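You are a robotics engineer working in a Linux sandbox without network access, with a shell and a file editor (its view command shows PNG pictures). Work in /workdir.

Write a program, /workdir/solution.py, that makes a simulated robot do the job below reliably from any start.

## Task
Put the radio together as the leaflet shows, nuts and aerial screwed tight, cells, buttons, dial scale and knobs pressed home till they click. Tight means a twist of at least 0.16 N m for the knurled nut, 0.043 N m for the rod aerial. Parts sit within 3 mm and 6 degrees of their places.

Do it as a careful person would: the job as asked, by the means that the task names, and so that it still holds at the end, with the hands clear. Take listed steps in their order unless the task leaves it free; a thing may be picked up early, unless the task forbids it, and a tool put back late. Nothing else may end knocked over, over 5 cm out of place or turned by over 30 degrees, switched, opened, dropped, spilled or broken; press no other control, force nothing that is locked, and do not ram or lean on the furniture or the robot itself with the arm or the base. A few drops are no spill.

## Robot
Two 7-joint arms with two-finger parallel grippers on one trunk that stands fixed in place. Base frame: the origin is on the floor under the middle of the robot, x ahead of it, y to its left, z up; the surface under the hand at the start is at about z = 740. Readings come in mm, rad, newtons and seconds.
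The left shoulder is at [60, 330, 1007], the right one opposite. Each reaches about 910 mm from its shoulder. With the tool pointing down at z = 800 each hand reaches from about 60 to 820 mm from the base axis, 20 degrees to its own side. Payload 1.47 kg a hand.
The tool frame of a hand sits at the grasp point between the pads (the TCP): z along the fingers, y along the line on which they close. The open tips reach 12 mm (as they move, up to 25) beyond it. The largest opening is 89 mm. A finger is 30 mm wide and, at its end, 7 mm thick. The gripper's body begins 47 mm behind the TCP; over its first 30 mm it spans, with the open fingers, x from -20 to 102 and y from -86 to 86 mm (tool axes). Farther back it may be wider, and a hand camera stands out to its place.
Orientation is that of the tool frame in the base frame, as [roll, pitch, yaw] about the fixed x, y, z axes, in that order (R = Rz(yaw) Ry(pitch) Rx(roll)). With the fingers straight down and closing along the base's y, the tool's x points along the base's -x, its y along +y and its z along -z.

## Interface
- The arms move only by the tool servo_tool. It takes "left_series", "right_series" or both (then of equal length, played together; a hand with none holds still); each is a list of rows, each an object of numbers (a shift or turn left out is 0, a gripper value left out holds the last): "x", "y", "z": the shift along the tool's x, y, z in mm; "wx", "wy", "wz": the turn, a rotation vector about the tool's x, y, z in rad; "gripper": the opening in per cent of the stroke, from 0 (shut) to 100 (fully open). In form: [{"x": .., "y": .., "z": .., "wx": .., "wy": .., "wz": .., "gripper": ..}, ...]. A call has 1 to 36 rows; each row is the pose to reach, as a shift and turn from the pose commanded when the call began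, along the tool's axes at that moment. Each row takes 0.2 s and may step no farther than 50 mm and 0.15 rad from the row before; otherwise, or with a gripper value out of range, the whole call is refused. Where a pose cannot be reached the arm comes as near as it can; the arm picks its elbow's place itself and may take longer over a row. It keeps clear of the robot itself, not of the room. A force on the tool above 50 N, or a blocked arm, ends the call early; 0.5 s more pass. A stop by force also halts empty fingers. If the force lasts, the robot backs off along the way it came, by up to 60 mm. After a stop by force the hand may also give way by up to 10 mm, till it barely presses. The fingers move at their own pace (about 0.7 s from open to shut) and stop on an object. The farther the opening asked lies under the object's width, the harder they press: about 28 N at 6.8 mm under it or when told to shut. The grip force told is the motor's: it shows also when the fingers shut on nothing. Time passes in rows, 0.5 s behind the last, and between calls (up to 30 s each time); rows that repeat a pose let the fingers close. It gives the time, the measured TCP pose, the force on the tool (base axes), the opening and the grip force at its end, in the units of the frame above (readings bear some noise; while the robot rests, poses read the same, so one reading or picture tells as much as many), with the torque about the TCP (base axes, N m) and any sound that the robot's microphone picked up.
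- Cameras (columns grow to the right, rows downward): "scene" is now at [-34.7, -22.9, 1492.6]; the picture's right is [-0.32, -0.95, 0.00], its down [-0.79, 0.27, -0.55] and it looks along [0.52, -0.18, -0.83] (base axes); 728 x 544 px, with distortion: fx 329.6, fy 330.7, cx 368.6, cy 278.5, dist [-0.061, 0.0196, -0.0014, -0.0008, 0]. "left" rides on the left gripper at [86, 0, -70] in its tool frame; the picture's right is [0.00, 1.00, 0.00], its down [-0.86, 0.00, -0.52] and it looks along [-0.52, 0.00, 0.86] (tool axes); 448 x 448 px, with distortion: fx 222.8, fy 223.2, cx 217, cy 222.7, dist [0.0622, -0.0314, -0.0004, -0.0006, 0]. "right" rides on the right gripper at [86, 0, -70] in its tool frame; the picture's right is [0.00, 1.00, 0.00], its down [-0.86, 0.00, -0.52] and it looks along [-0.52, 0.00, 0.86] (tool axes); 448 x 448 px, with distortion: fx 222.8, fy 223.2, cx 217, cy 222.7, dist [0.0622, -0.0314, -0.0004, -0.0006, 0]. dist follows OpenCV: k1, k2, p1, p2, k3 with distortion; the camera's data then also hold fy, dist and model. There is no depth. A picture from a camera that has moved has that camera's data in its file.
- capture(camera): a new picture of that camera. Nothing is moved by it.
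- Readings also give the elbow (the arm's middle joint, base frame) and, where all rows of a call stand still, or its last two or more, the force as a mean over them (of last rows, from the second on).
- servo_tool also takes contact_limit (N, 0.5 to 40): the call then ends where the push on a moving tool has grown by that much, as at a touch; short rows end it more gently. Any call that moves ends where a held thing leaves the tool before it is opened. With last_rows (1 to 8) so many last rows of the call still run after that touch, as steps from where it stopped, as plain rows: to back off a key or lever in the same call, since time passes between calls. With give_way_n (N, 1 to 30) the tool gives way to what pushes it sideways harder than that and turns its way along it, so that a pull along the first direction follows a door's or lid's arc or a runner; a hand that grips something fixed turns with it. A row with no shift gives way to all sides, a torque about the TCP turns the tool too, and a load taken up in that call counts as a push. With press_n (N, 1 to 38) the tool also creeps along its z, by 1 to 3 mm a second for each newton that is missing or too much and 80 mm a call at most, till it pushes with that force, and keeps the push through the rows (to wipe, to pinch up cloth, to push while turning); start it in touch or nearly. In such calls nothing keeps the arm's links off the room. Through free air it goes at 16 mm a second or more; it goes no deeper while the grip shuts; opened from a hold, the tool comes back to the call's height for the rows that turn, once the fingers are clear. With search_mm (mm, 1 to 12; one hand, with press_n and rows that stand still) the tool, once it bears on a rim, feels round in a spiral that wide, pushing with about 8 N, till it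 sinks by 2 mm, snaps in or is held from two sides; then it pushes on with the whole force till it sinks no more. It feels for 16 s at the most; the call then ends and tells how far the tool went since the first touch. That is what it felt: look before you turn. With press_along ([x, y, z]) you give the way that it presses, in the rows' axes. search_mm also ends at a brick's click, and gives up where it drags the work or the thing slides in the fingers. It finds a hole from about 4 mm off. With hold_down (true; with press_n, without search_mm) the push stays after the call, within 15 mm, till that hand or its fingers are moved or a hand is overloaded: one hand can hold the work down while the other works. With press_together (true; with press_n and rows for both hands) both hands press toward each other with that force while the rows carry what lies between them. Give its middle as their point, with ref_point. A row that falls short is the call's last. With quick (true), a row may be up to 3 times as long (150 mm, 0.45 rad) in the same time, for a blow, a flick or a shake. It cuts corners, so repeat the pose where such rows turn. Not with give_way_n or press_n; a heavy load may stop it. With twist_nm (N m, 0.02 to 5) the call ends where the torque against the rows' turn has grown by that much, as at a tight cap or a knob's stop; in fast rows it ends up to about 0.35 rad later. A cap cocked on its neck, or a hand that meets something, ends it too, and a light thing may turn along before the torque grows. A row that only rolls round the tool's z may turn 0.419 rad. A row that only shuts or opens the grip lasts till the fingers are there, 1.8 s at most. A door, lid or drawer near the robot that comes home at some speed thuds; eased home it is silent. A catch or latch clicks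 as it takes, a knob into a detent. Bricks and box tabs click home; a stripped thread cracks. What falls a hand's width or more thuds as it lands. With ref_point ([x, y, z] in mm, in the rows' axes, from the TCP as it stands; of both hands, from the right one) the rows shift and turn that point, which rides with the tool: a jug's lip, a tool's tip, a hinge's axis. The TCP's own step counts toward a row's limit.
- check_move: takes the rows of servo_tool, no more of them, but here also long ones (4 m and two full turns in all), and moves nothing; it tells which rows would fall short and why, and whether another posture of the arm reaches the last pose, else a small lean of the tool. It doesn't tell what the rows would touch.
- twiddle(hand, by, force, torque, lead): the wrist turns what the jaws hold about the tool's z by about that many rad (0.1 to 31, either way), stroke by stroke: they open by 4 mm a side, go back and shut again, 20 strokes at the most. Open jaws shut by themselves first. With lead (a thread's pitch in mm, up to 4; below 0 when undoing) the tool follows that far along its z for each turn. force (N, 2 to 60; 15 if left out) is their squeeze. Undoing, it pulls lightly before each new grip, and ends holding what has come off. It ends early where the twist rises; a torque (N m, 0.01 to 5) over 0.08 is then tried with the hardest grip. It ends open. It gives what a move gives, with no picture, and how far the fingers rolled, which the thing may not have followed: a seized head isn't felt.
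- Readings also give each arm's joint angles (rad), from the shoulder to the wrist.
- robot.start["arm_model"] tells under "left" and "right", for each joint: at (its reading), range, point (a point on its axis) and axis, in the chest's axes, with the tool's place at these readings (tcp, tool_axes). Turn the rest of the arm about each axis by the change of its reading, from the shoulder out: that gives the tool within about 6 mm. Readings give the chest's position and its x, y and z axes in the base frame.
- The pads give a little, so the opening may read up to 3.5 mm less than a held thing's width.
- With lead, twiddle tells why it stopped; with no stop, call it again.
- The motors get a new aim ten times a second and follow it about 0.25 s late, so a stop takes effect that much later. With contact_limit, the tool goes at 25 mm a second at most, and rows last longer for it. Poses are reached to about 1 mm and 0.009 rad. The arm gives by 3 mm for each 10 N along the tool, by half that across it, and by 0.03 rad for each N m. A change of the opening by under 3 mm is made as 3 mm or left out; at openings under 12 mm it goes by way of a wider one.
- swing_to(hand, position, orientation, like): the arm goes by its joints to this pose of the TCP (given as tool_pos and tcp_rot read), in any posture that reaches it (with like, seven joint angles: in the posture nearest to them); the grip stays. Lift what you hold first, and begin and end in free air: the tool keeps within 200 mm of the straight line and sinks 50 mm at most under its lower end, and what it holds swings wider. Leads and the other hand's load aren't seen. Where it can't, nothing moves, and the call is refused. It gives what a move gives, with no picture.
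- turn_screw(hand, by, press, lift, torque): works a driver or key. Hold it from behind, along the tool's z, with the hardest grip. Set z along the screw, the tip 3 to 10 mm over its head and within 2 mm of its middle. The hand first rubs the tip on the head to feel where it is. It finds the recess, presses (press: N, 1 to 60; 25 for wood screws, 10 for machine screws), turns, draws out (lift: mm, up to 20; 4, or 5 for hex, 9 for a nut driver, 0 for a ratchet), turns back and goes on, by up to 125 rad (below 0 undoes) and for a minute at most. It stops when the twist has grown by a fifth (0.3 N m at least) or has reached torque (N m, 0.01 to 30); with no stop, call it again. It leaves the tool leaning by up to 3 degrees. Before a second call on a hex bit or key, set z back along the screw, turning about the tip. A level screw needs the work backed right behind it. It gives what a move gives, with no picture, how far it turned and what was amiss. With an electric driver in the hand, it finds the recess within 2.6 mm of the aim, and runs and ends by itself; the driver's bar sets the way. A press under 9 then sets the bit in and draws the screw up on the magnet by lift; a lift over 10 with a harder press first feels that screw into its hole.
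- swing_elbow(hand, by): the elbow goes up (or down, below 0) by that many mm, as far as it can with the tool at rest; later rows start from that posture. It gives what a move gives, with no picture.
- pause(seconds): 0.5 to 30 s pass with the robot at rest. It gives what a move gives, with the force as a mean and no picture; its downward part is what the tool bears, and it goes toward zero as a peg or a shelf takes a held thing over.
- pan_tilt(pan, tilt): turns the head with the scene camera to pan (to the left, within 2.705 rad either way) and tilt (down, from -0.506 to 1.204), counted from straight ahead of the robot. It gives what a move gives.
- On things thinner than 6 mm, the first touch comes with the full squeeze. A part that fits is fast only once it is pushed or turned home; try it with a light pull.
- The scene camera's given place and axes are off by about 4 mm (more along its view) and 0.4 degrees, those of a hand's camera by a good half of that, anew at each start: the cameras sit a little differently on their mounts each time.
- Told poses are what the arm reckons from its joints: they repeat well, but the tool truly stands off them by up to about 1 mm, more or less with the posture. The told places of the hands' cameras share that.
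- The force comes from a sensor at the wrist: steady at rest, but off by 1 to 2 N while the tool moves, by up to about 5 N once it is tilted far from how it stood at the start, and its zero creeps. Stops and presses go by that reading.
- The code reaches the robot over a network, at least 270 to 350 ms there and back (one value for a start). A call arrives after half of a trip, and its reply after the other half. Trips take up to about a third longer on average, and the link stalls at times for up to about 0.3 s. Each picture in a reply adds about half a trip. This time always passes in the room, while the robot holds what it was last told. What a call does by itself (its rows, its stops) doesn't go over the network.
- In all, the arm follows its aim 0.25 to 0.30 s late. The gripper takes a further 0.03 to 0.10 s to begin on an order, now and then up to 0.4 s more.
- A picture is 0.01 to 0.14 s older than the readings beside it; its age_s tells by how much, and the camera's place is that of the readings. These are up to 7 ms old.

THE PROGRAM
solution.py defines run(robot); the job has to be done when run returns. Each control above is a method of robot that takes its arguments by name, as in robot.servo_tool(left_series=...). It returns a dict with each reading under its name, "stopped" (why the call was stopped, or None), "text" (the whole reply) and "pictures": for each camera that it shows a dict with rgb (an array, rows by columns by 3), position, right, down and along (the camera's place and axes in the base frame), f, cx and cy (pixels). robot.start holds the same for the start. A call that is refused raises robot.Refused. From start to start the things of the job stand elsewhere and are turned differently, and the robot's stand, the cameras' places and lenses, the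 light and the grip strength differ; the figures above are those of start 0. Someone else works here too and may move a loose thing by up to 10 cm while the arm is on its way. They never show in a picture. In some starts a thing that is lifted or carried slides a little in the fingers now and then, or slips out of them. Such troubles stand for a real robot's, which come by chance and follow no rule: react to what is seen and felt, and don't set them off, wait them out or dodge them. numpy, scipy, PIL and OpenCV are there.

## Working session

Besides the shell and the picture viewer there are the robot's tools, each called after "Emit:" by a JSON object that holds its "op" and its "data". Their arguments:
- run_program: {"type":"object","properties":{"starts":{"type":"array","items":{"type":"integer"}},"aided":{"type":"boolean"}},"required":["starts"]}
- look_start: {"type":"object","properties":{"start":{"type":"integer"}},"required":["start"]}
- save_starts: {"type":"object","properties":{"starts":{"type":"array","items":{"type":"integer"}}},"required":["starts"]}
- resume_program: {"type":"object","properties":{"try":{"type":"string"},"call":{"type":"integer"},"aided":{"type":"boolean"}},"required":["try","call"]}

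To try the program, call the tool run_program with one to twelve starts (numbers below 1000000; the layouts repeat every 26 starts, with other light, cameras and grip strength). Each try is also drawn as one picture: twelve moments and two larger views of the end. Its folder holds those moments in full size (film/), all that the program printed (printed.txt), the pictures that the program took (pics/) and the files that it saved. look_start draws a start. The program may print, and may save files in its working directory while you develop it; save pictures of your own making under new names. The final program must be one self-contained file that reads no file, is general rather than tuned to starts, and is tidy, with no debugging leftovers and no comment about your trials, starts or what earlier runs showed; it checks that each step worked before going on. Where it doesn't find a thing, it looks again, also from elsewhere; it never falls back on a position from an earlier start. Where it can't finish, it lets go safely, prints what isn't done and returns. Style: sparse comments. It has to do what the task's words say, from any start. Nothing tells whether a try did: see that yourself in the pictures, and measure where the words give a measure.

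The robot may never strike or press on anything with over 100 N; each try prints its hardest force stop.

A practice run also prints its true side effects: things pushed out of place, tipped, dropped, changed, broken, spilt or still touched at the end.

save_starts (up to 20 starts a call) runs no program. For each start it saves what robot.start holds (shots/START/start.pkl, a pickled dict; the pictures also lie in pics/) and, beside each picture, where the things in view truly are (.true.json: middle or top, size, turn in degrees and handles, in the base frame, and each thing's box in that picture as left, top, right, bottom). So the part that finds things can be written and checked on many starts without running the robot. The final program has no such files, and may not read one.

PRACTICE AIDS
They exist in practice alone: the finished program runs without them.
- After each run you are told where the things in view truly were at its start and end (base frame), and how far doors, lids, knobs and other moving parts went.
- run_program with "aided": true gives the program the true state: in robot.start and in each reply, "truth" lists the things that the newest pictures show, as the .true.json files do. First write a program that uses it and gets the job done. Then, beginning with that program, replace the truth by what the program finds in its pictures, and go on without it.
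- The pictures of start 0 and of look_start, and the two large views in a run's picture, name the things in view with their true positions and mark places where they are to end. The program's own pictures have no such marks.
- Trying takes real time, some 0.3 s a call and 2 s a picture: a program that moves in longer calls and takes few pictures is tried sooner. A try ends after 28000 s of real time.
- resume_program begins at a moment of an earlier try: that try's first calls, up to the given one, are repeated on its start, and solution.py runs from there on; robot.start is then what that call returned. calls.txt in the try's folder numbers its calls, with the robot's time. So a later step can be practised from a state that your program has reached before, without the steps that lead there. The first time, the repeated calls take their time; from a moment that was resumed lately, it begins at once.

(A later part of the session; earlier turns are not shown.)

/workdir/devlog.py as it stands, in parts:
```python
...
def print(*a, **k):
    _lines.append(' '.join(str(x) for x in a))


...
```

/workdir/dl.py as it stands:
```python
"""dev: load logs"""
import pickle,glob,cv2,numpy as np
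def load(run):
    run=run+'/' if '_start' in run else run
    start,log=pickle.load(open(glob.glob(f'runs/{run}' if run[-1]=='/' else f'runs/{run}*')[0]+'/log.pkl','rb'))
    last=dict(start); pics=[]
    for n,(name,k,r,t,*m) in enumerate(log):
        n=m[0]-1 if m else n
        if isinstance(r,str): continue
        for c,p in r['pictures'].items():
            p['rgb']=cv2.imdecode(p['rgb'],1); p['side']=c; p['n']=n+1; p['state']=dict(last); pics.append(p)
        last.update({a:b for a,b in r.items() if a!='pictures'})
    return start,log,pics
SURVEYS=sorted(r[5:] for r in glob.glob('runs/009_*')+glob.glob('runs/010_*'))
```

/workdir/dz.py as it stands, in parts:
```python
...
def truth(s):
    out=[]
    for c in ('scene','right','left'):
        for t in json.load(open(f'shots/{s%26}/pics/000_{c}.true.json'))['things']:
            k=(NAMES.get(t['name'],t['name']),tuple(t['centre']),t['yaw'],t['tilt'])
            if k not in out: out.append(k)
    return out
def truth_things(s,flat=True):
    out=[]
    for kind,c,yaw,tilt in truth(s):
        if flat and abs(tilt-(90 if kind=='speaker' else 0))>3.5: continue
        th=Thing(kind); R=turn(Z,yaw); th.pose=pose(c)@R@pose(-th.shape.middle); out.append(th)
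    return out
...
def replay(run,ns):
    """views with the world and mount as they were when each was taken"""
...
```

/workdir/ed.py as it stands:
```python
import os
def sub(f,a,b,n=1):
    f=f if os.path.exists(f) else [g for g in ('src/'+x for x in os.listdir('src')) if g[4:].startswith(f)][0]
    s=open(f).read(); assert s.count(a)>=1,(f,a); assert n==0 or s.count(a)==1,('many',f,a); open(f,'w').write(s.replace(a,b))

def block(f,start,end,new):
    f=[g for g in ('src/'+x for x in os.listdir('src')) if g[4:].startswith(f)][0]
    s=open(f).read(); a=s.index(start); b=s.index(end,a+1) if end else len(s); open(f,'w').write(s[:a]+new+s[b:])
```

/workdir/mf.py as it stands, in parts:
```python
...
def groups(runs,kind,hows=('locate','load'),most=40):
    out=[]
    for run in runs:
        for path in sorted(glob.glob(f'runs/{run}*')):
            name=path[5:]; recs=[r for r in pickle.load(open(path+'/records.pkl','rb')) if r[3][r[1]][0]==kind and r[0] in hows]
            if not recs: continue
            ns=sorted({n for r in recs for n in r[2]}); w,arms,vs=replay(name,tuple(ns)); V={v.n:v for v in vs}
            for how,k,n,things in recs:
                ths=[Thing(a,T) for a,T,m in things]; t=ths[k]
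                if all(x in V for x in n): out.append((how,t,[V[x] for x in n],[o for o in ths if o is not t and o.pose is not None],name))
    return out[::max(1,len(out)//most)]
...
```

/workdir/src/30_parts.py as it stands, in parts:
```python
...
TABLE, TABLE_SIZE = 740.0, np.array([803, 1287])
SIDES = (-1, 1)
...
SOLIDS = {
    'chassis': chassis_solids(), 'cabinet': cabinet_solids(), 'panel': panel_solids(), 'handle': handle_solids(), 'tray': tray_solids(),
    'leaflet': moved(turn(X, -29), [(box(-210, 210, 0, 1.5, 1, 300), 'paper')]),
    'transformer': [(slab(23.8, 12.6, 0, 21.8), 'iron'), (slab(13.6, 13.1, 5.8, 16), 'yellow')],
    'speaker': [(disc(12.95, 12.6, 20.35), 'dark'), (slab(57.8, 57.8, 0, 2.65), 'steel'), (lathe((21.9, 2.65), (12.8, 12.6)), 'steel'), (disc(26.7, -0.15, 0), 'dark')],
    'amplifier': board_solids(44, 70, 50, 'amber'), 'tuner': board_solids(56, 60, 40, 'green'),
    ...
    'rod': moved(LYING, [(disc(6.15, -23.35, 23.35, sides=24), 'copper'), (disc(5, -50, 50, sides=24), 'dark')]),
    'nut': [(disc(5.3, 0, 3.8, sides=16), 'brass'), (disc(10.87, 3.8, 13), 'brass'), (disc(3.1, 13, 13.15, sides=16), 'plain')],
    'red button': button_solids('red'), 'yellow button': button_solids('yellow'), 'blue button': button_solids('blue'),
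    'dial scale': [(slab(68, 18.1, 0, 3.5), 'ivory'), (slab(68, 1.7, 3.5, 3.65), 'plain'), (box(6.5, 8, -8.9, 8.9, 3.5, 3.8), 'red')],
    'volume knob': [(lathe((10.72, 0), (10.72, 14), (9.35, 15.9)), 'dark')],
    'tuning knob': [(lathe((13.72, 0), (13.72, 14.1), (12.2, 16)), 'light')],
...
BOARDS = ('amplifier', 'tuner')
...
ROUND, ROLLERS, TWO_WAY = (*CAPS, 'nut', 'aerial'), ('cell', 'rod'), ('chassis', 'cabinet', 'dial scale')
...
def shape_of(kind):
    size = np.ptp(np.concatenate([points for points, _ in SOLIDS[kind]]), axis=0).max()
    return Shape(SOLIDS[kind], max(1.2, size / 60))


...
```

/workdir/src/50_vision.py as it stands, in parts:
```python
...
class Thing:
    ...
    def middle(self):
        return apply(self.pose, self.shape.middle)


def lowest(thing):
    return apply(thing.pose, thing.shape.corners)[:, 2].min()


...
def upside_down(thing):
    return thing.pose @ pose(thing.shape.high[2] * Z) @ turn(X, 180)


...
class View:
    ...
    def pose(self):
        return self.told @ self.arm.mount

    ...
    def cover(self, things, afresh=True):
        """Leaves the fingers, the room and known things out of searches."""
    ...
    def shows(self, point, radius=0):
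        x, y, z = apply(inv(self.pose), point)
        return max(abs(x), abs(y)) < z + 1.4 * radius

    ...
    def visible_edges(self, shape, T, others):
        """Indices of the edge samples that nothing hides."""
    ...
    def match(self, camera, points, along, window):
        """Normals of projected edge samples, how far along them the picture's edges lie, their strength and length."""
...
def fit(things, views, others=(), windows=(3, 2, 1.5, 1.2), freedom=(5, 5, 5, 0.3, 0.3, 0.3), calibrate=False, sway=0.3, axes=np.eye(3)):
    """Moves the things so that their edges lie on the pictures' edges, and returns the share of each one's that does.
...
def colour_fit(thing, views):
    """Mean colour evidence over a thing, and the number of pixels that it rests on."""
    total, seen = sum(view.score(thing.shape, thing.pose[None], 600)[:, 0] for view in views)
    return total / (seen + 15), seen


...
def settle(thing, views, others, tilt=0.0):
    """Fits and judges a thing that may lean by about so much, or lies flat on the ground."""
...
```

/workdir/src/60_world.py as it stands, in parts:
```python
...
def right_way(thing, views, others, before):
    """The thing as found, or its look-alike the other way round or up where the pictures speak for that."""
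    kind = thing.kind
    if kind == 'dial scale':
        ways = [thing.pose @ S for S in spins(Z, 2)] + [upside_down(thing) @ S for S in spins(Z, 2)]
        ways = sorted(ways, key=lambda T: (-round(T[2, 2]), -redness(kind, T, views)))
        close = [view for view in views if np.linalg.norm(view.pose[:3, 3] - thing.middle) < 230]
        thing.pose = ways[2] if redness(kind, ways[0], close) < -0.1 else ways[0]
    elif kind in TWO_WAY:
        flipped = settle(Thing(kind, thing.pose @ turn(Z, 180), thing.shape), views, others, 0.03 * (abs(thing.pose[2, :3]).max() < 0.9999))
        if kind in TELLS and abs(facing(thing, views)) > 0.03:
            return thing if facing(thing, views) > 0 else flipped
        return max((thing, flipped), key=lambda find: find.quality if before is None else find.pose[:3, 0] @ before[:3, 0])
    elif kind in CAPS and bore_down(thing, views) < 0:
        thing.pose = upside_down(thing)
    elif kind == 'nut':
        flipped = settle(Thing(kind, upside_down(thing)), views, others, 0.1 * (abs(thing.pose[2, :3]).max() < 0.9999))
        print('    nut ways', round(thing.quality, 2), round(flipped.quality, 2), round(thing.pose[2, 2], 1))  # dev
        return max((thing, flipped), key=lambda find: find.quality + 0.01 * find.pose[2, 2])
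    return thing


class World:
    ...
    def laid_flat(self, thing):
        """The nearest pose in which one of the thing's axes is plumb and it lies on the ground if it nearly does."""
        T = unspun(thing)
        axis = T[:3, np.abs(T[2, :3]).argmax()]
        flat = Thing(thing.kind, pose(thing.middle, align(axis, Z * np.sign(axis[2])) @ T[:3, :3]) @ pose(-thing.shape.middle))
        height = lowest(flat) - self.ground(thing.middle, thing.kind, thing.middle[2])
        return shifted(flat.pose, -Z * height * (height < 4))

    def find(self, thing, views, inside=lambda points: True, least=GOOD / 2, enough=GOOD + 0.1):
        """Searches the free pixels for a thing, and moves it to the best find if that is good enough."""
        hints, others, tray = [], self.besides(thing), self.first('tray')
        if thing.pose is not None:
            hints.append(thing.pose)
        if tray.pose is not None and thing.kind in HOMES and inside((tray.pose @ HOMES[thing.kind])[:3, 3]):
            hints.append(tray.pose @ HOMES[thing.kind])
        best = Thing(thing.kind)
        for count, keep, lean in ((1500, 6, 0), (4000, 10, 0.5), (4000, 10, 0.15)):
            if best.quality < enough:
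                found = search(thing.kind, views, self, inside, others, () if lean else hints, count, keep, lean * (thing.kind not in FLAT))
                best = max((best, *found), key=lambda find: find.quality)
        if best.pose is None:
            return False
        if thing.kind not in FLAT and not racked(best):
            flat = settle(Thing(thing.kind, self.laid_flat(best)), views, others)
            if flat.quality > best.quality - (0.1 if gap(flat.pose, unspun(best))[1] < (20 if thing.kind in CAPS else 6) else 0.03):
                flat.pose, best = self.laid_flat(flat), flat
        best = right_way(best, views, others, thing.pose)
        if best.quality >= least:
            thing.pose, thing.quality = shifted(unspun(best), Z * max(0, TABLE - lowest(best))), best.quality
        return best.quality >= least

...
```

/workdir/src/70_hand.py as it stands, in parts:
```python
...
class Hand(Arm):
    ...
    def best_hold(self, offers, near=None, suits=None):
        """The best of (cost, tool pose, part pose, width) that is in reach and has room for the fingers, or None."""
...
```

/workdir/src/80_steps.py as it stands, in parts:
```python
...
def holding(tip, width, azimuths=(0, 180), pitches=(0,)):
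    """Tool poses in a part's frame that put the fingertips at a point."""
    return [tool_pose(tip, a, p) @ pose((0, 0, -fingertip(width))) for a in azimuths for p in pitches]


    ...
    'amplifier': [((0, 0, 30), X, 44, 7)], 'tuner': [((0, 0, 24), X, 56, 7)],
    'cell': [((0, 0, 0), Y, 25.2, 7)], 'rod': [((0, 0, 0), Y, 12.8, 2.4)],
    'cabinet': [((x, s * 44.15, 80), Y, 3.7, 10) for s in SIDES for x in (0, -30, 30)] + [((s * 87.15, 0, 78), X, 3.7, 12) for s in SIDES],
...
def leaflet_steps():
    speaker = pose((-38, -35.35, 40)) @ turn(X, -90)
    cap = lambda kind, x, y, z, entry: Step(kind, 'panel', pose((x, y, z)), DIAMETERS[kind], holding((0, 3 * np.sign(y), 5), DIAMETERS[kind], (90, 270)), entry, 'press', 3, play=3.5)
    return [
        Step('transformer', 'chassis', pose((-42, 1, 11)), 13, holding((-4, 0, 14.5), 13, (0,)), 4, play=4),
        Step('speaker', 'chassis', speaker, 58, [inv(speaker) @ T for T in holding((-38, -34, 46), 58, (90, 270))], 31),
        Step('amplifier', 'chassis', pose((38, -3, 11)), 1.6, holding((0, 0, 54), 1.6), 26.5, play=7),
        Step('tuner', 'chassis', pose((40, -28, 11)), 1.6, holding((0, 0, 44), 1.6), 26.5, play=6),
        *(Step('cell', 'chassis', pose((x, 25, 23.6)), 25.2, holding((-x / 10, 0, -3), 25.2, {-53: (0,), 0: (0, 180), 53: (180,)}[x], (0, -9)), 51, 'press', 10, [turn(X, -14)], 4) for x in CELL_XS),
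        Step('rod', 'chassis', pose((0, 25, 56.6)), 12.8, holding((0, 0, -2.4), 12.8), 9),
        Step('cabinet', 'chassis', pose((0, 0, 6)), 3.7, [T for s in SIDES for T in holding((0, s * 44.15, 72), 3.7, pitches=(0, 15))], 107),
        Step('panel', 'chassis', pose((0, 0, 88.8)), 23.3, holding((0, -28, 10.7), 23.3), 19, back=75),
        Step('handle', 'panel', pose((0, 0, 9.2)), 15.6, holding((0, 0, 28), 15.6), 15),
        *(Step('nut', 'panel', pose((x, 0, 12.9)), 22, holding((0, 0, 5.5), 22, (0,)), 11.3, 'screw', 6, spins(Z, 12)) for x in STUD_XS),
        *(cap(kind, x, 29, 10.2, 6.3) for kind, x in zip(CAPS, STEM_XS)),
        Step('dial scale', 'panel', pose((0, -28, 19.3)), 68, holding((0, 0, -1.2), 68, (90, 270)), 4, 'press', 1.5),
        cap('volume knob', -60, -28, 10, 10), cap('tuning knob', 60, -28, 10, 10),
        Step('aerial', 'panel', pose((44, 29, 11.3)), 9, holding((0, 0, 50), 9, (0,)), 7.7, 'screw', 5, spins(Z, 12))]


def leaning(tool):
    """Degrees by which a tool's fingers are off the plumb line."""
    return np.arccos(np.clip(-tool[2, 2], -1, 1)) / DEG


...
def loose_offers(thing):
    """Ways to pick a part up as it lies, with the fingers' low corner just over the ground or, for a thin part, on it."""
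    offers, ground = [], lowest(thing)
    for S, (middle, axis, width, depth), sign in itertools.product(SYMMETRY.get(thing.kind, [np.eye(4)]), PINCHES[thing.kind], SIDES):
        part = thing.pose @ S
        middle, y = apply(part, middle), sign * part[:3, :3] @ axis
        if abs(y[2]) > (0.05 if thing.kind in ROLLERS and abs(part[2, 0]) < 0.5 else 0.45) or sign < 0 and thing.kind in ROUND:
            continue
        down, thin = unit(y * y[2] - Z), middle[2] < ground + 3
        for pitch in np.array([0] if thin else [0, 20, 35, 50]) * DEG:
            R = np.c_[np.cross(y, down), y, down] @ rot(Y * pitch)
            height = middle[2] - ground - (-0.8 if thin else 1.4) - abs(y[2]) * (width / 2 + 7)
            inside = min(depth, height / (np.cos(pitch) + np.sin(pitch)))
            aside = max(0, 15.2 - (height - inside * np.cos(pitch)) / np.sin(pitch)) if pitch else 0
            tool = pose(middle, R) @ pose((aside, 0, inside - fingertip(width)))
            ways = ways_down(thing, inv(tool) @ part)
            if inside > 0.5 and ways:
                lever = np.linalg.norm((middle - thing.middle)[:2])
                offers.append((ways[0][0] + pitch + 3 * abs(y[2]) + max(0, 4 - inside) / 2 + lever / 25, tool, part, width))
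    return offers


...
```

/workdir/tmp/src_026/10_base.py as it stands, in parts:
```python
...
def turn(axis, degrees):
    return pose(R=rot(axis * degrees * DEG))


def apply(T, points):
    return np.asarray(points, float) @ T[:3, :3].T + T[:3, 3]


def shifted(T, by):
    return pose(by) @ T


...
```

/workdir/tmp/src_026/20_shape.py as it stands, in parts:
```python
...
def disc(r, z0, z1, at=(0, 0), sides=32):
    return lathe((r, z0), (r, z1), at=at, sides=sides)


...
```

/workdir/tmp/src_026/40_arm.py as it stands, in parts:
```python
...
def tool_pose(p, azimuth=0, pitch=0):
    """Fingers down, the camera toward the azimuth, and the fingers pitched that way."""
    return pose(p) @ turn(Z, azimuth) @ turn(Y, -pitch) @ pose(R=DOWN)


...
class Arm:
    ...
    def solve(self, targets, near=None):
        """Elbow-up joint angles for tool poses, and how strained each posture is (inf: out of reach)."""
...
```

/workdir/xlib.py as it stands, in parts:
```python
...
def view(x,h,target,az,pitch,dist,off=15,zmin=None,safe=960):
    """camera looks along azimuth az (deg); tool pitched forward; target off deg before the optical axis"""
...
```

View /workdir/tmp/a.png

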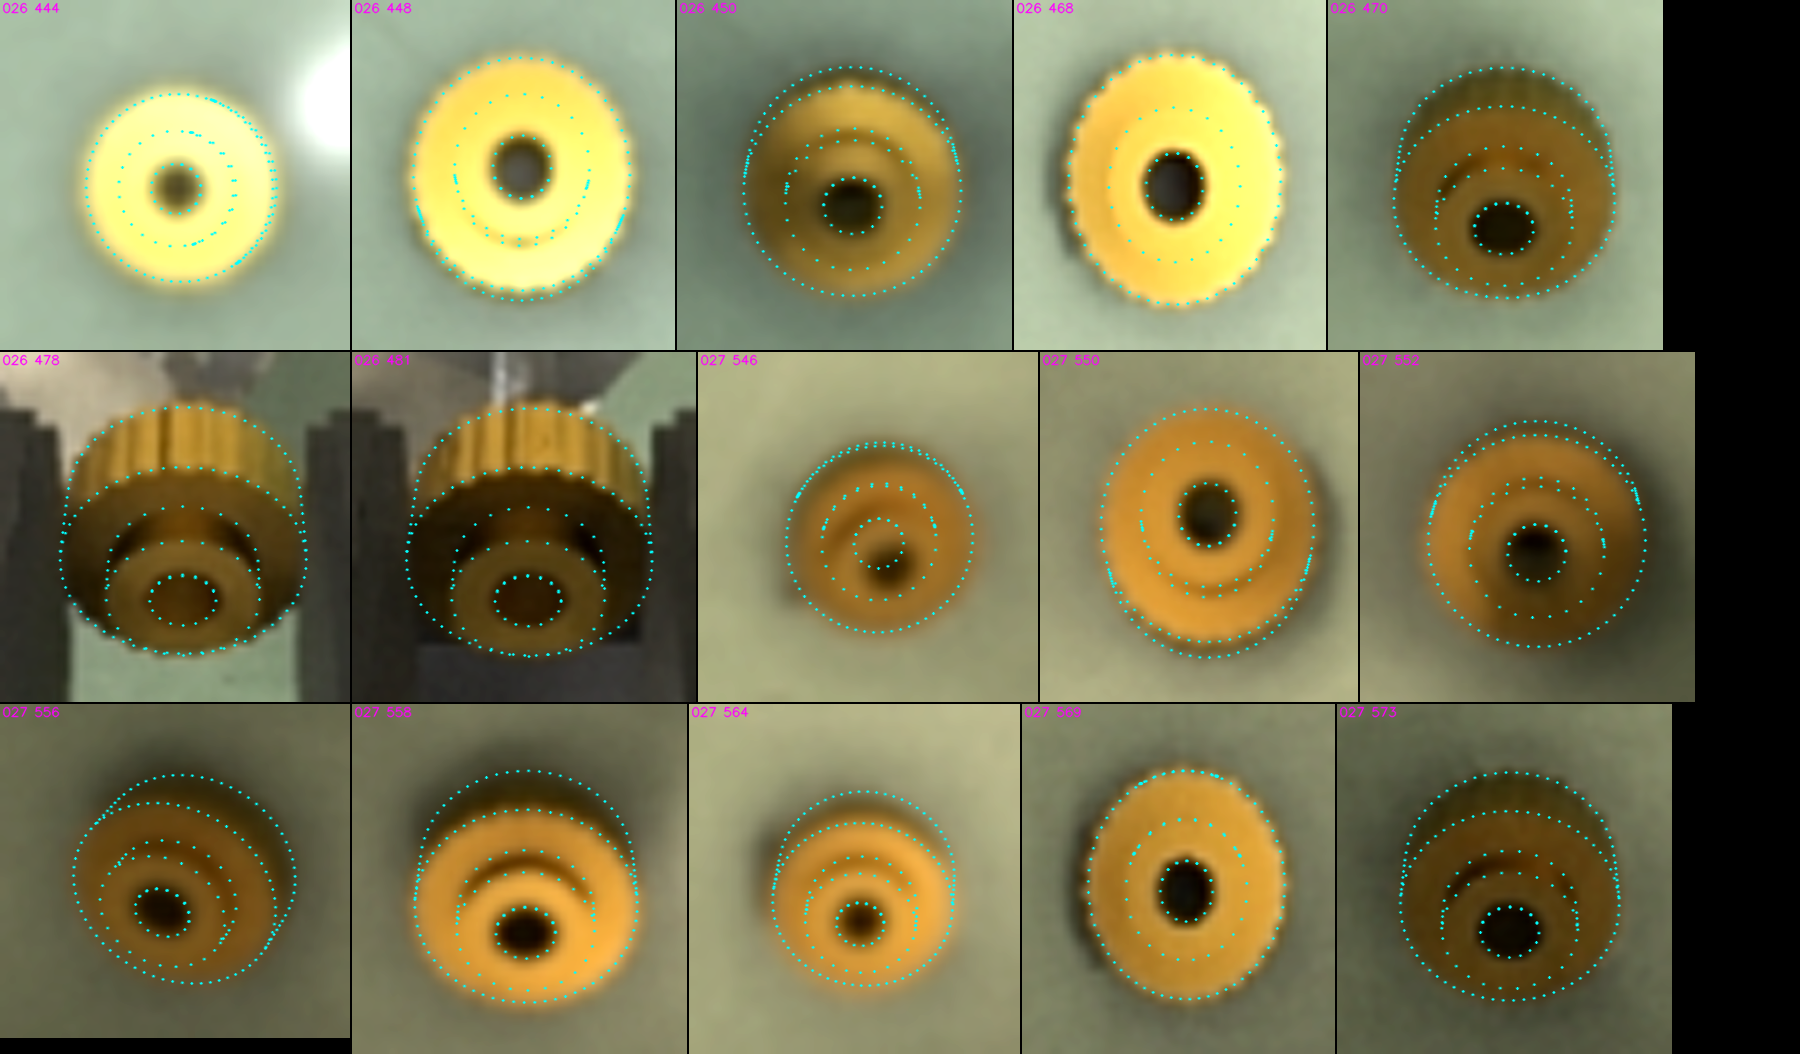

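```bash
cd /workdir && python3 - <<'E'
from ed import *
sub('30',"""    'nut': [(disc(5.3, 0, 3.8, sides=16), 'brass'), (disc(10.87, 3.8, 13), 'brass'), (disc(3.1, 13, 13.15, sides=16), 'plain')],""",
"""    'nut': [(disc(6.55, 0, 4.1, sides=24), 'brass'), (disc(10.85, 4.1, 12.9), 'brass'), *((disc(3, z, z + 0.1, sides=16), 'plain') for z in (-0.1, 12.9))],""")
sub('50',"return thing.pose @ pose(thing.shape.high[2] * Z) @ turn(X, 180)","return thing.pose @ pose(2 * thing.shape.middle[2] * Z) @ turn(X, 180)")
E
cat > q.py <<'E'
from mf import *
G=groups(['025','026','027'],'nut',most=400)
flipped=lambda name,n:(name=='027_start5' and 546<=n<=700) or (name=='026_start9' and 444<=n<=490)
for how,t,vs,o,name in G:
    f=flipped(name,vs[-1].n)
    if how=='locate':
        w=vs[0].arm.world; T=w.laid_flat(t) if abs(t.pose[2,2])<.999 else t.pose
        for v in vs: v.cover(o)
    else: T=t.pose
    t.pose=T
    if T[2,2]<0: t.pose=upside_down(t)
    r=[]
    for U in (t.pose,upside_down(t)):
        s=Thing('nut',U)
        q=settle(s,vs,o).quality if how=='locate' else fit([s],vs,o,(3,2,1.5,1.2),(.3,.3,.3,.002,.002,.002),sway=.02)[0]
        r.append((q,sum(len(v.visible_edges(s.shape,s.pose,o)) for v in vs)))
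    (a,n),(b,m)=r
    print(name,how,[v.n for v in vs],'FLIP' if f else '    ',round(a,2),round(b,2),n,m,np.array([b/a*(m/n)**k for k in (0,.5,1)]))
E
python3 q.py
```

```text
026_start12 locate [369, 371]      0.81 0.4 262 346 [0.49 0.57 0.65]
026_start12 load [379]      0.64 0.17 112 159 [0.26 0.31 0.37]
026_start12 load [382]      0.65 0.18 111 161 [0.27 0.33 0.39]
026_start12 locate [429, 431]      0.87 0.37 217 282 [0.43 0.49 0.56]
026_start12 locate [449, 451]      0.77 0.44 216 292 [0.56 0.66 0.76]
026_start12 load [459]      0.65 0.18 131 172 [0.29 0.33 0.37]
026_start12 load [462]      0.63 0.2 131 172 [0.32 0.37 0.42]
026_start9 locate [374, 376]      0.81 0.48 217 287 [0.59 0.68 0.78]
026_start9 load [384]      0.66 0.16 112 159 [0.24 0.29 0.34]
026_start9 load [387]      0.62 0.17 112 159 [0.27 0.32 0.39]
026_start9 locate [436, 438]      0.43 0.23 255 336 [0.55 0.63 0.72]
026_start9 locate [444] FLIP 0.59 0.43 123 163 [0.72 0.83 0.95]
026_start9 locate [448, 450] FLIP 0.67 0.63 256 339 [0.93 1.07 1.23]
026_start9 locate [468, 470] FLIP 0.72 0.7 215 280 [0.97 1.11 1.26]
026_start9 load [478] FLIP 0.33 0.39 138 160 [1.19 1.29 1.38]
026_start9 load [481] FLIP 0.32 0.4 138 160 [1.25 1.34 1.45]
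027_start1 locate [399, 401]      0.78 0.45 216 282 [0.58 0.66 0.75]
027_start1 locate [406, 408]      0.76 0.4 262 346 [0.53 0.61 0.7 ]
027_start1 locate [412, 414]      0.45 0.23 255 336 [0.52 0.59 0.68]
027_start1 locate [430, 432]      0.76 0.44 216 281 [0.58 0.67 0.76]
027_start1 load [440]      0.62 0.19 132 173 [0.31 0.35 0.4 ]
027_start1 load [443]      0.62 0.2 132 173 [0.33 0.38 0.44]
027_start1 load [450]      0.62 0.19 132 173 [0.31 0.35 0.4 ]
027_start1 load [457]      0.59 0.19 132 173 [0.32 0.36 0.41]
027_start2 locate [343]      0.74 0.37 130 172 [0.5  0.58 0.66]
027_start2 locate [347, 349]      0.37 0.21 218 290 [0.56 0.65 0.75]
027_start2 load [357]      0.66 0.19 131 172 [0.29 0.33 0.38]
027_start2 load [360]      0.68 0.21 131 172 [0.32 0.36 0.42]
027_start2 locate [381, 384]      0.83 0.49 240 321 [0.58 0.67 0.78]
027_start2 load [392]      0.69 0.21 131 172 [0.3  0.35 0.4 ]
027_start2 load [395]      0.68 0.22 131 172 [0.32 0.37 0.42]
027_start5 locate [537, 539]      0.71 0.36 217 280 [0.51 0.58 0.66]
027_start5 locate [546] FLIP 0.44 0.46 132 174 [1.05 1.21 1.39]
027_start5 locate [550, 552] FLIP 0.59 0.65 256 340 [1.09 1.26 1.45]
027_start5 locate [556, 558] FLIP 0.57 0.65 263 345 [1.13 1.29 1.48]
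027_start5 locate [564] FLIP 0.55 0.53 132 173 [0.98 1.12 1.29]
027_start5 locate [569, 573] FLIP 0.73 0.68 238 320 [0.94 1.09 1.27]
027_start5 locate [591, 593] FLIP 0.64 0.62 217 282 [0.96 1.1  1.25]
027_start5 locate [597, 599] FLIP 0.7 0.66 215 280 [0.94 1.07 1.22]
027_start5 load [607] FLIP 0.47 0.22 115 162 [0.46 0.55 0.65]
027_start5 load [610] FLIP 0.46 0.21 118 163 [0.46 0.54 0.64]
027_start5 locate [679, 681] FLIP 0.0 0.0 171 250 [nan nan nan]
027_start5 load [689] FLIP 0.21 0.27 120 172 [1.28 1.53 1.83]/workdir/q.py:18: RuntimeWarning: invalid value encountered in scalar divide
  print(name,how,[v.n for v in vs],'FLIP' if f else '    ',round(a,2),round(b,2),n,m,np.array([b/a*(m/n)**k for k in (0,.5,1)]))
```

```bash
cd /workdir && for d in runs/026* runs/027*; do echo $d $(stat -c %y $d/printed.txt | cut -c12-19) $(grep -o 'real.*' $d/printed.txt); done; cat > q.py <<'E'
import pickle,glob,re,collections,numpy as np
W=collections.defaultdict(list)
for d in glob.glob('runs/02[67]*'):
    st,log=pickle.load(open(d+'/log.pkl','rb')); L={n:(name,k,q) for name,k,q,t,n in log if not isinstance(q,str)}
    kind=None
    for l in open(d+'/dev.txt'):
        if l.startswith('==='): kind=l.split()[2]
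        m=re.match(r'\s*\[(\d+)\] \S+ servo r 2 .* g0 ',l)
        if m and kind:
            n=int(m[1])
            if n+1 in L and L[n+1][0]=='servo_tool': W[kind].append(L[n-1][2]['right_force'][2]-L[n+1][2]['right_force'][2])
for k,v in W.items(): print(k,np.median(v).round(2),np.round(np.min(v),1),np.round(np.max(v),1),len(v))
E
python3 q.py
```

```text
runs/026_start1 04:22:12 real 315 cpu 40 calls 158 in calls 172
runs/026_start10 04:29:24 real 756 cpu 54 calls 426 in calls 587
runs/026_start11 04:21:45 real 306 cpu 39 calls 146 in calls 169
runs/026_start12 04:48:24 real 1907 cpu 64 calls 909 in calls 1750
runs/026_start2 04:22:11 real 324 cpu 38 calls 157 in calls 177
runs/026_start3 04:22:16 real 317 cpu 39 calls 157 in calls 174
runs/026_start4 04:26:37 real 599 cpu 56 calls 322 in calls 431
runs/026_start5 04:28:06 real 679 cpu 54 calls 407 in calls 512
runs/026_start6 04:28:23 real 705 cpu 58 calls 506 in calls 545
runs/026_start7 04:26:25 real 565 cpu 40 calls 308 in calls 422
runs/026_start8 04:25:56 real 539 cpu 40 calls 302 in calls 402
runs/026_start9 04:49:37 real 1969 cpu 58 calls 756 in calls 1805
runs/027_start1 06:23:00 real 1315 cpu 52 calls 609 in calls 1242
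runs/027_start2 06:47:12 real 2767 cpu 56 calls 793 in calls 2693
runs/027_start5 06:26:09 real 1503 cpu 83 calls 692 in calls 1401
runs/027_start6 06:08:39 real 453 cpu 38 calls 242 in calls 394
transformer 0.3 -0.5 0.7 13
speaker 0.5 -0.2 1.3 36
amplifier 0.2 -0.5 0.6 15
tuner 0.0 -0.4 0.5 10
cell 0.6 -0.2 1.0 28
rod 0.5 0.2 2.1 10
cabinet 1.6 0.8 2.2 6
panel 1.4 0.8 1.7 9
handle 0.7 0.0 1.1 5
nut 0.2 -0.6 6.8 12
red 0.3 -0.1 0.3 3
yellow -0.1 -0.2 0.0 3
blue 0.1 0.0 0.9 4
dial 0.3 0.2 0.4 4
volume 0.1 -0.1 0.4 3
tuning 0.05 -0.1 0.2 2
aerial 0.05 -0.3 0.4 2
```

```bash
cd /workdir && cat > q.py <<'E'
from dz import *
import collections
steps=leaflet_steps(); R=collections.defaultdict(lambda:([],[]))
for path in sorted(glob.glob('runs/027*')+glob.glob('runs/026*')):
    name=path[5:]; recs=[r for r in pickle.load(open(path+'/records.pkl','rb')) if r[0]=='inspect']
    if not recs: continue
    w,arms,vs=replay(name,tuple(sorted({r[2][0] for r in recs}))); V={v.n:v for v in vs}
    for how,k,(n,),things in recs:
        if n not in V: continue
        v=V[n]; ths=[Thing(a,T) for a,T,m in things]; t=ths[k]; ch=ths[4]
        if t.kind not in ('transformer','speaker','amplifier','tuner','rod','cabinet','panel','handle') or t.pose is None: continue
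        if things[2][2] and things[2][1] is None: ch.shape=shape_of('case')
        def sc(kind,T):
            s=Thing(kind,T); o=[x for x in ths if x.pose is not None and x.kind!=kind]
            q=fit([s],[v],o,(3,2,1.5,1.2),(.2,.2,.1,.002,.002,.002),sway=.02)[0]; v.cover([]); return round(float(q),2),round(float(colour_fit(s,[v])[0]),1)
        R[t.kind][0].append(sc(t.kind,t.pose))
        i=[s.kind for s in steps].index(t.kind)
        for s in steps[i+1:i+4]:
            if s.finish=='set' and (s.base=='chassis' or t.kind=='panel'):
                T=(ch.pose if s.base=='chassis' else ths[3].pose)@s.seat
                if v.shows(apply(T,shape_of(s.kind).middle)): R[s.kind][1].append(sc(s.kind,T))
        R[t.kind+' +5'][1].append(sc(t.kind,shifted(t.pose,5*Z)))
for k,(a,b) in R.items(): print(k,'\n  there',sorted(a),'\n  absent',sorted(b)[::-1][:12])
E
python3 q.py
```

```text
transformer 
  there [(0.54, 1.8), (0.57, 1.9), (0.58, 1.9), (0.59, 1.9), (0.6, 1.9), (0.6, 1.9), (0.6, 1.9), (0.61, 1.8), (0.63, 1.9), (0.63, 1.9), (0.64, 1.9), (0.68, 1.9)] 
  absent []
speaker 
  there [(0.38, 1.8), (0.38, 1.9), (0.51, 1.9), (0.56, 1.8), (0.57, 1.8), (0.61, 1.4), (0.61, 2.0), (0.62, 1.6), (0.62, 2.0), (0.62, 2.0), (0.75, 1.5)] 
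  absent [(0.2, 1.3), (0.2, 1.3), (0.2, 1.2), (0.2, 1.2), (0.19, 1.2), (0.19, 1.2), (0.19, 1.2), (0.18, 1.2), (0.17, 1.3), (0.14, 1.2), (0.13, 1.1), (0.11, 1.1)]
amplifier 
  there [(0.32, 0.5), (0.36, 0.8), (0.37, 0.3), (0.37, 0.5), (0.39, 0.3), (0.47, 0.7), (0.51, 0.5), (0.52, 0.5), (0.56, -0.2), (0.58, 0.5)] 
  absent [(0.18, -0.6), (0.16, -0.7), (0.16, -0.8), (0.15, -0.7), (0.15, -1.1), (0.12, -0.8), (0.12, -0.8), (0.12, -0.8), (0.12, -1.0), (0.11, -0.5), (0.11, -1.1), (0.1, -0.6)]
tuner 
  there [(0.29, -1.3), (0.29, 0.8), (0.29, 1.6), (0.38, -0.8), (0.39, 0.9), (0.4, -0.3), (0.44, -1.0), (0.45, 1.0), (0.59, 1.6), (0.6, 1.6)] 
  absent [(0.32, -1.1), (0.32, -1.2), (0.32, -1.3), (0.31, -1.0), (0.31, -1.2), (0.3, -1.2), (0.3, -1.2), (0.3, -1.2), (0.29, -1.2), (0.28, -1.2), (0.27, -0.8), (0.27, -1.1)]
transformer +5 
  there [] 
  absent [(0.48, 1.9), (0.47, 1.9), (0.45, 1.9), (0.44, 1.9), (0.44, 1.9), (0.4, 1.9), (0.39, 1.9), (0.38, 1.9), (0.38, 1.9), (0.38, 1.9), (0.36, 1.8), (0.32, 1.9)]
speaker +5 
  there [] 
  absent [(0.63, 1.6), (0.52, 1.7), (0.49, 1.5), (0.22, 1.6), (0.18, 1.6), (0.16, 1.5), (0.16, 1.4), (0.13, 1.5), (0.11, 1.6), (0.11, 1.6), (0.1, 1.5)]
amplifier +5 
  there [] 
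  absent [(0.6, 0.3), (0.56, -0.4), (0.54, 0.4), (0.52, 0.3), (0.44, 0.4), (0.38, 0.4), (0.38, 0.2), (0.37, -0.0), (0.34, 0.6), (0.33, 0.4)]
tuner +5 
  there [] 
  absent [(0.59, 1.4), (0.57, 1.7), (0.44, 1.1), (0.42, -1.0), (0.4, 1.1), (0.39, -0.3), (0.38, -0.8), (0.29, 1.7), (0.27, 1.0), (0.27, -0.9)]
rod 
  there [(0.39, 1.6), (0.49, 1.5), (0.51, 1.6), (0.55, 1.6), (0.56, 1.5), (0.58, 1.6), (0.59, 1.6), (0.6, 1.5), (0.61, 1.6)] 
  absent []
cabinet 
  there [(0.79, 0.5), (0.79, 1.3), (0.81, 0.6), (0.83, 1.3), (0.84, 1.0), (0.86, 0.5)] 
  absent [(0.19, -1.8), (0.19, -1.9), (0.19, -1.9), (0.18, -1.8), (0.17, -1.8), (0.16, -1.8), (0.16, -1.8), (0.15, -1.9), (0.14, -1.8)]
panel 
  there [(0.69, 0.8), (0.72, 1.8), (0.76, 1.8), (0.78, 1.9), (0.79, 1.9)] 
  absent [(0.28, -1.0), (0.28, -1.3), (0.28, -1.3), (0.27, -1.0), (0.21, -1.0), (0.21, -1.3), (0.15, -1.5), (0.13, -1.4), (0.13, -1.5), (0.12, -1.4), (0.12, -1.5), (0.12, -1.5)]
rod +5 
  there [] 
  absent [(0.51, 1.5), (0.46, 1.5), (0.46, 1.4), (0.46, 1.4), (0.45, 1.5), (0.43, 1.4), (0.37, 1.4), (0.36, 1.3), (0.3, 1.5)]
cabinet +5 
  there [] 
  absent [(0.62, 0.4), (0.59, 0.8), (0.59, 0.5), (0.58, 0.5), (0.56, 1.2), (0.55, 1.1)]
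handle 
  there [(0.53, 1.4), (0.64, 1.6), (0.66, 1.3), (0.66, 1.5), (0.69, 1.5)] 
  absent [(0.1, 0.9), (0.08, 0.9), (0.07, 1.1), (0.07, 1.0), (0.06, 1.0)]
panel +5 
  there [] 
  absent [(0.25, 1.6), (0.24, 1.5), (0.24, 0.7), (0.23, 1.6), (0.22, 1.5)]
handle +5 
  there [] 
  absent [(0.46, 1.4), (0.4, 1.2), (0.39, 1.4), (0.36, 1.5), (0.33, 1.3)]
```

```bash
cd /workdir && cat > q.py <<'E'
from dz import *
w,arms,vs=replay('027_start6',(3,))
print(arms['right'].limits)
for side in arms:
    a=arms[side]
    for y in (-700,-500,-330,-150,0,43,150,330):
        xs=np.arange(600,980,5.); r=[]
        for p in (0,20,35,50):
            s=np.min([a.solve([tool_pose((x,y,770),np.degrees(np.arctan2(y-a.shoulder[1],x-60))+d,p) for x in xs])[1] for d in (0,)],axis=0)
            r.append(xs[np.isfinite(s)].max() if np.isfinite(s).any() else 0)
        print(side,y,r)
import collections
far=[]
for s in range(26):
    for k,c,yaw,tilt in truth(s):
        if k in SOLIDS or k in('volume knob',):
            d=min(np.hypot(c[0]-60,c[1]-y) for y in(330,-330))
            if d>740: far.append((round(d),s,k,c,yaw))
for f in sorted(far)[::-1][:25]: print(f)
E
python3 q.py
```

```text
[[-3.05 -2.02 -3.05 -0.05 -3.05 -1.66 -3.05]
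 [ 3.05  2.06  3.05  3.16  3.05  3.11  3.05]]
left -700 [0, 0, 0, 0]
left -500 [0, 0, 0, 0]
left -330 [0, 0, 0, np.float64(630.0)]
left -150 [np.float64(600.0), np.float64(705.0), np.float64(760.0), np.float64(785.0)]
left 0 [np.float64(705.0), np.float64(790.0), np.float64(840.0), np.float64(865.0)]
left 43 [np.float64(725.0), np.float64(810.0), np.float64(855.0), np.float64(880.0)]
left 150 [np.float64(760.0), np.float64(840.0), np.float64(885.0), np.float64(910.0)]
left 330 [np.float64(785.0), np.float64(865.0), np.float64(905.0), np.float64(930.0)]
right -700 [np.float64(685.0), np.float64(775.0), np.float64(820.0), np.float64(850.0)]
right -500 [np.float64(765.0), np.float64(845.0), np.float64(890.0), np.float64(915.0)]
right -330 [np.float64(785.0), np.float64(865.0), np.float64(905.0), np.float64(930.0)]
right -150 [np.float64(760.0), np.float64(845.0), np.float64(890.0), np.float64(910.0)]
right 0 [np.float64(705.0), np.float64(790.0), np.float64(840.0), np.float64(865.0)]
right 43 [np.float64(680.0), np.float64(770.0), np.float64(820.0), np.float64(845.0)]
right 150 [np.float64(605.0), np.float64(705.0), np.float64(760.0), np.float64(785.0)]
right 330 [0, 0, 0, np.float64(630.0)]
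(834, 13, 'cell', (832.0, 15.0, 753.0), 74.0)
(833, 23, 'cell', (850.0, 65.0, 753.0), -99.0)
(828, 12, 'speaker', (833.0, 34.0, 750.0), -111.0)
(820, 22, 'speaker', (841.0, 80.0, 750.0), 65.0)
(820, 6, 'cell', (828.0, 43.0, 753.0), -83.0)
(808, 25, 'speaker', (832.0, 93.0, 750.0), -45.0)
(805, 4, 'nut', (818.0, -60.0, 746.0), -162.0)
(803, 16, 'cabinet', (823.0, -581.0, 784.0), 3.0)
(803, 5, 'rod', (804.0, 28.0, 746.0), -160.0)
(801, 24, 'red button', (835.0, -128.0, 746.0), 97.0)
(797, 3, 'rod', (798.0, -28.0, 746.0), 81.0)
(790, 21, 'rod', (822.0, 122.0, 746.0), -176.0)
(782, 20, 'blue button', (784.0, 35.0, 746.0), 34.0)
(776, 16, 'yellow button', (768.0, -12.0, 746.0), -67.0)
(775, 14, 'rod', (789.0, 66.0, 746.0), -165.0)
(773, 12, 'cabinet', (781.0, -609.0, 784.0), 173.0)
(771, 11, 'nut', (770.0, 29.0, 746.0), -67.0)
(768, 1, 'speaker', (755.0, 3.0, 750.0), 37.0)
(764, 6, 'transformer', (765.0, 36.0, 751.0), 123.0)
(759, 2, 'cabinet', (764.0, -614.0, 784.0), -153.0)
(757, 24, 'cell', (755.0, -29.0, 753.0), -111.0)
(757, 9, 'nut', (770.0, 66.0, 746.0), -42.0)
(755, 13, 'cabinet', (757.0, -619.0, 784.0), 21.0)
(750, 4, 'nut', (772.0, -93.0, 746.0), 133.0)
(749, 19, 'rod', (735.0, -5.0, 746.0), 108.0)
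```

```bash
cd /workdir && cp -r src tmp/src_027 && python3 - <<'E'
from ed import *
# --- vision
sub('60',"""        flipped = settle(Thing(kind, upside_down(thing)), views, others, 0.1 * (abs(thing.pose[2, :3]).max() < 0.9999))
        print('    nut ways', round(thing.quality, 2), round(flipped.quality, 2), round(thing.pose[2, 2], 1))  # dev
        return max((thing, flipped), key=lambda find: find.quality + 0.01 * find.pose[2, 2])
""","""        flipped = settle(Thing(kind, upside_down(thing)), views, others, 0.1 * (abs(thing.pose[2, :3]).max() < 0.9999))
        return max((thing, flipped), key=lambda find: find.quality * sum(len(view.visible_edges(find.shape, find.pose, others)) for view in views))
""")
sub('60',"""                best = max((best, *found), key=lambda find: find.quality)
""","""                found = [find for find in found if find.quality > best.quality + lean / 10 and (thing.kind not in BOARDS or find.pose[2, 2] > -0.7)]
                best = found[0] if found else best
""")
# --- holds
sub('80',"""'cell': [((0, 0, 0), Y, 25.2, 7)], 'rod': [((0, 0, 0), Y, 12.8, 2.4)],""",
"""'cell': [((0, 0, 0), Y, 25.2, 7), ((0, 0, 0), X, 49.6, 7)], 'rod': [((0, 0, 0), Y, 12.8, 2.4), ((39, 0, 0), Y, 10, 2.4)],""")
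sub('80',"""        if abs(y[2]) > (0.05 if thing.kind in ROLLERS and abs(part[2, 0]) < 0.5 else 0.45) or sign < 0 and thing.kind in ROUND:
            continue
""","""        if abs(y[2]) > 0.45 or sign < 0 and thing.kind in ROUND or thing.kind in ROLLERS and axis is X and part[2, 2] < 0.99:
            continue
""")
sub('80',"""[T for s in SIDES for T in holding((0, s * 44.15, 72), 3.7, pitches=(0, 15))], 107)""","""[T for s in SIDES for T in holding((0, s * 44.15, 72), 3.7, pitches=(0, 15, 30))], 107)""")
sub('80',"""holding((0, 0, -1.2), 68, (90, 270)), 4, 'press', 1.5)""","""holding((0, 0, -0.5), 68, (90, 270)), 4, 'press', 2.5)""")
E
cat > q.py <<'E'
from dz import *
w,arms,vs=replay('027_start6',(3,))
for t in w.things: t.pose=None
w.table=np.array([600,-290])
for s in range(26):
    ths=truth_things(s,False) if 0 else None
    for k,c,yaw,tilt in truth(s):
        if k in SOLIDS and k not in ('chassis',) and min(np.hypot(c[0]-60,c[1]-y) for y in(330,-330))>755:
            t=Thing(k); t.pose=pose(c)@turn(Z,yaw)@pose(-t.shape.middle); t.pose=shifted(t.pose,Z*(TABLE-lowest(t)))
            t0=time.time(); o=loose_offers(t); hs=[h.best_hold(o) for h in arms.values()]
            print(s,k,c,yaw,tilt,len(o),[h and (round(h.cost,1),round(leaning(h.tool)),h.width,h.opening) for h in hs],round(time.time()-t0,1))
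E
python3 q.py
```

```text
1 speaker (755.0, 3.0, 750.0) 37.0 90 136 [(np.float64(0.6), 20, 26.2, 44.2), (np.float64(0.6), 20, 26.2, 44.2)] 0.2
2 cabinet (764.0, -614.0, 784.0) -153.0 0 64 [None, (np.float64(2.2), 20, 3.7, 21.7)] 0.1
3 rod (798.0, -28.0, 746.0) 81.0 0 104 [(np.float64(7.3), 20, 10, 16), (np.float64(2.6), 50, 12.8, 30.8)] 0.3
4 nut (818.0, -60.0, 746.0) -162.0 0 96 [(np.float64(1.1), 50, 22, 40), (np.float64(0.8), 35, 22, 40)] 0.2
5 rod (804.0, 28.0, 746.0) -160.0 0 104 [(np.float64(1.8), 35, 12.8, 30.8), (np.float64(1.6), 35, 12.8, 30.8)] 0.2
6 transformer (765.0, 36.0, 751.0) 123.0 0 40 [(np.float64(0.5), 20, 13, 31), (np.float64(0.5), 20, 24, 42)] 0.1
6 cell (828.0, 43.0, 753.0) -83.0 0 53 [(np.float64(1.1), 35, 49.6, 67.6), (np.float64(1.5), 50, 49.6, 67.6)] 0.1
9 nut (770.0, 66.0, 746.0) -42.0 0 96 [(np.float64(0.5), 20, 22, 40), (np.float64(0.8), 35, 22, 40)] 0.2
11 nut (770.0, 29.0, 746.0) -67.0 0 96 [(np.float64(0.5), 20, 22, 40), (np.float64(0.5), 20, 22, 40)] 0.2
12 speaker (833.0, 34.0, 750.0) -111.0 90 136 [(np.float64(0.9), 35, 26.2, 44.2), (np.float64(1.0), 35, 26.2, 44.2)] 0.2
12 cabinet (781.0, -609.0, 784.0) 173.0 0 64 [None, (np.float64(2.2), 20, 3.7, 21.7)] 0.1
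13 cell (832.0, 15.0, 753.0) 74.0 0 53 [(np.float64(1.0), 35, 49.6, 67.6), (np.float64(2.4), 50, 49.6, 67.6)] 0.1
14 rod (789.0, 66.0, 746.0) -165.0 0 104 [(np.float64(1.4), 20, 12.8, 30.8), (np.float64(1.6), 35, 12.8, 30.8)] 0.2
16 cabinet (823.0, -581.0, 784.0) 3.0 0 64 [None, (np.float64(2.3), 20, 3.7, 21.7)] 0.1
16 yellow button (768.0, -12.0, 746.0) -67.0 0 96 [(np.float64(0.5), 20, 16, 34), (np.float64(0.5), 20, 16, 34)] 0.2
20 blue button (784.0, 35.0, 746.0) 34.0 0 96 [(np.float64(0.5), 20, 16, 34), (np.float64(0.8), 35, 16, 34)] 0.2
21 rod (822.0, 122.0, 746.0) -176.0 0 104 [(np.float64(1.3), 20, 12.8, 30.8), (np.float64(3.8), 50, 10, 28)] 0.2
22 speaker (841.0, 80.0, 750.0) 65.0 90 136 [(np.float64(0.9), 35, 26.2, 44.2), (np.float64(1.4), 50, 26.2, 44.2)] 0.2
23 cell (850.0, 65.0, 753.0) -99.0 0 53 [(np.float64(1.0), 35, 49.6, 67.6), None] 0.1
24 cell (755.0, -29.0, 753.0) -111.0 0 53 [(np.float64(0.8), 20, 49.6, 67.6), (np.float64(0.5), 20, 25.2, 43.2)] 0.1
24 red button (835.0, -128.0, 746.0) 97.0 0 96 [None, (np.float64(0.8), 35, 16, 34)] 0.2
25 speaker (832.0, 93.0, 750.0) -45.0 90 136 [(np.float64(0.8), 20, 26.2, 44.2), (np.float64(1.4), 50, 26.2, 44.2)] 0.2
```

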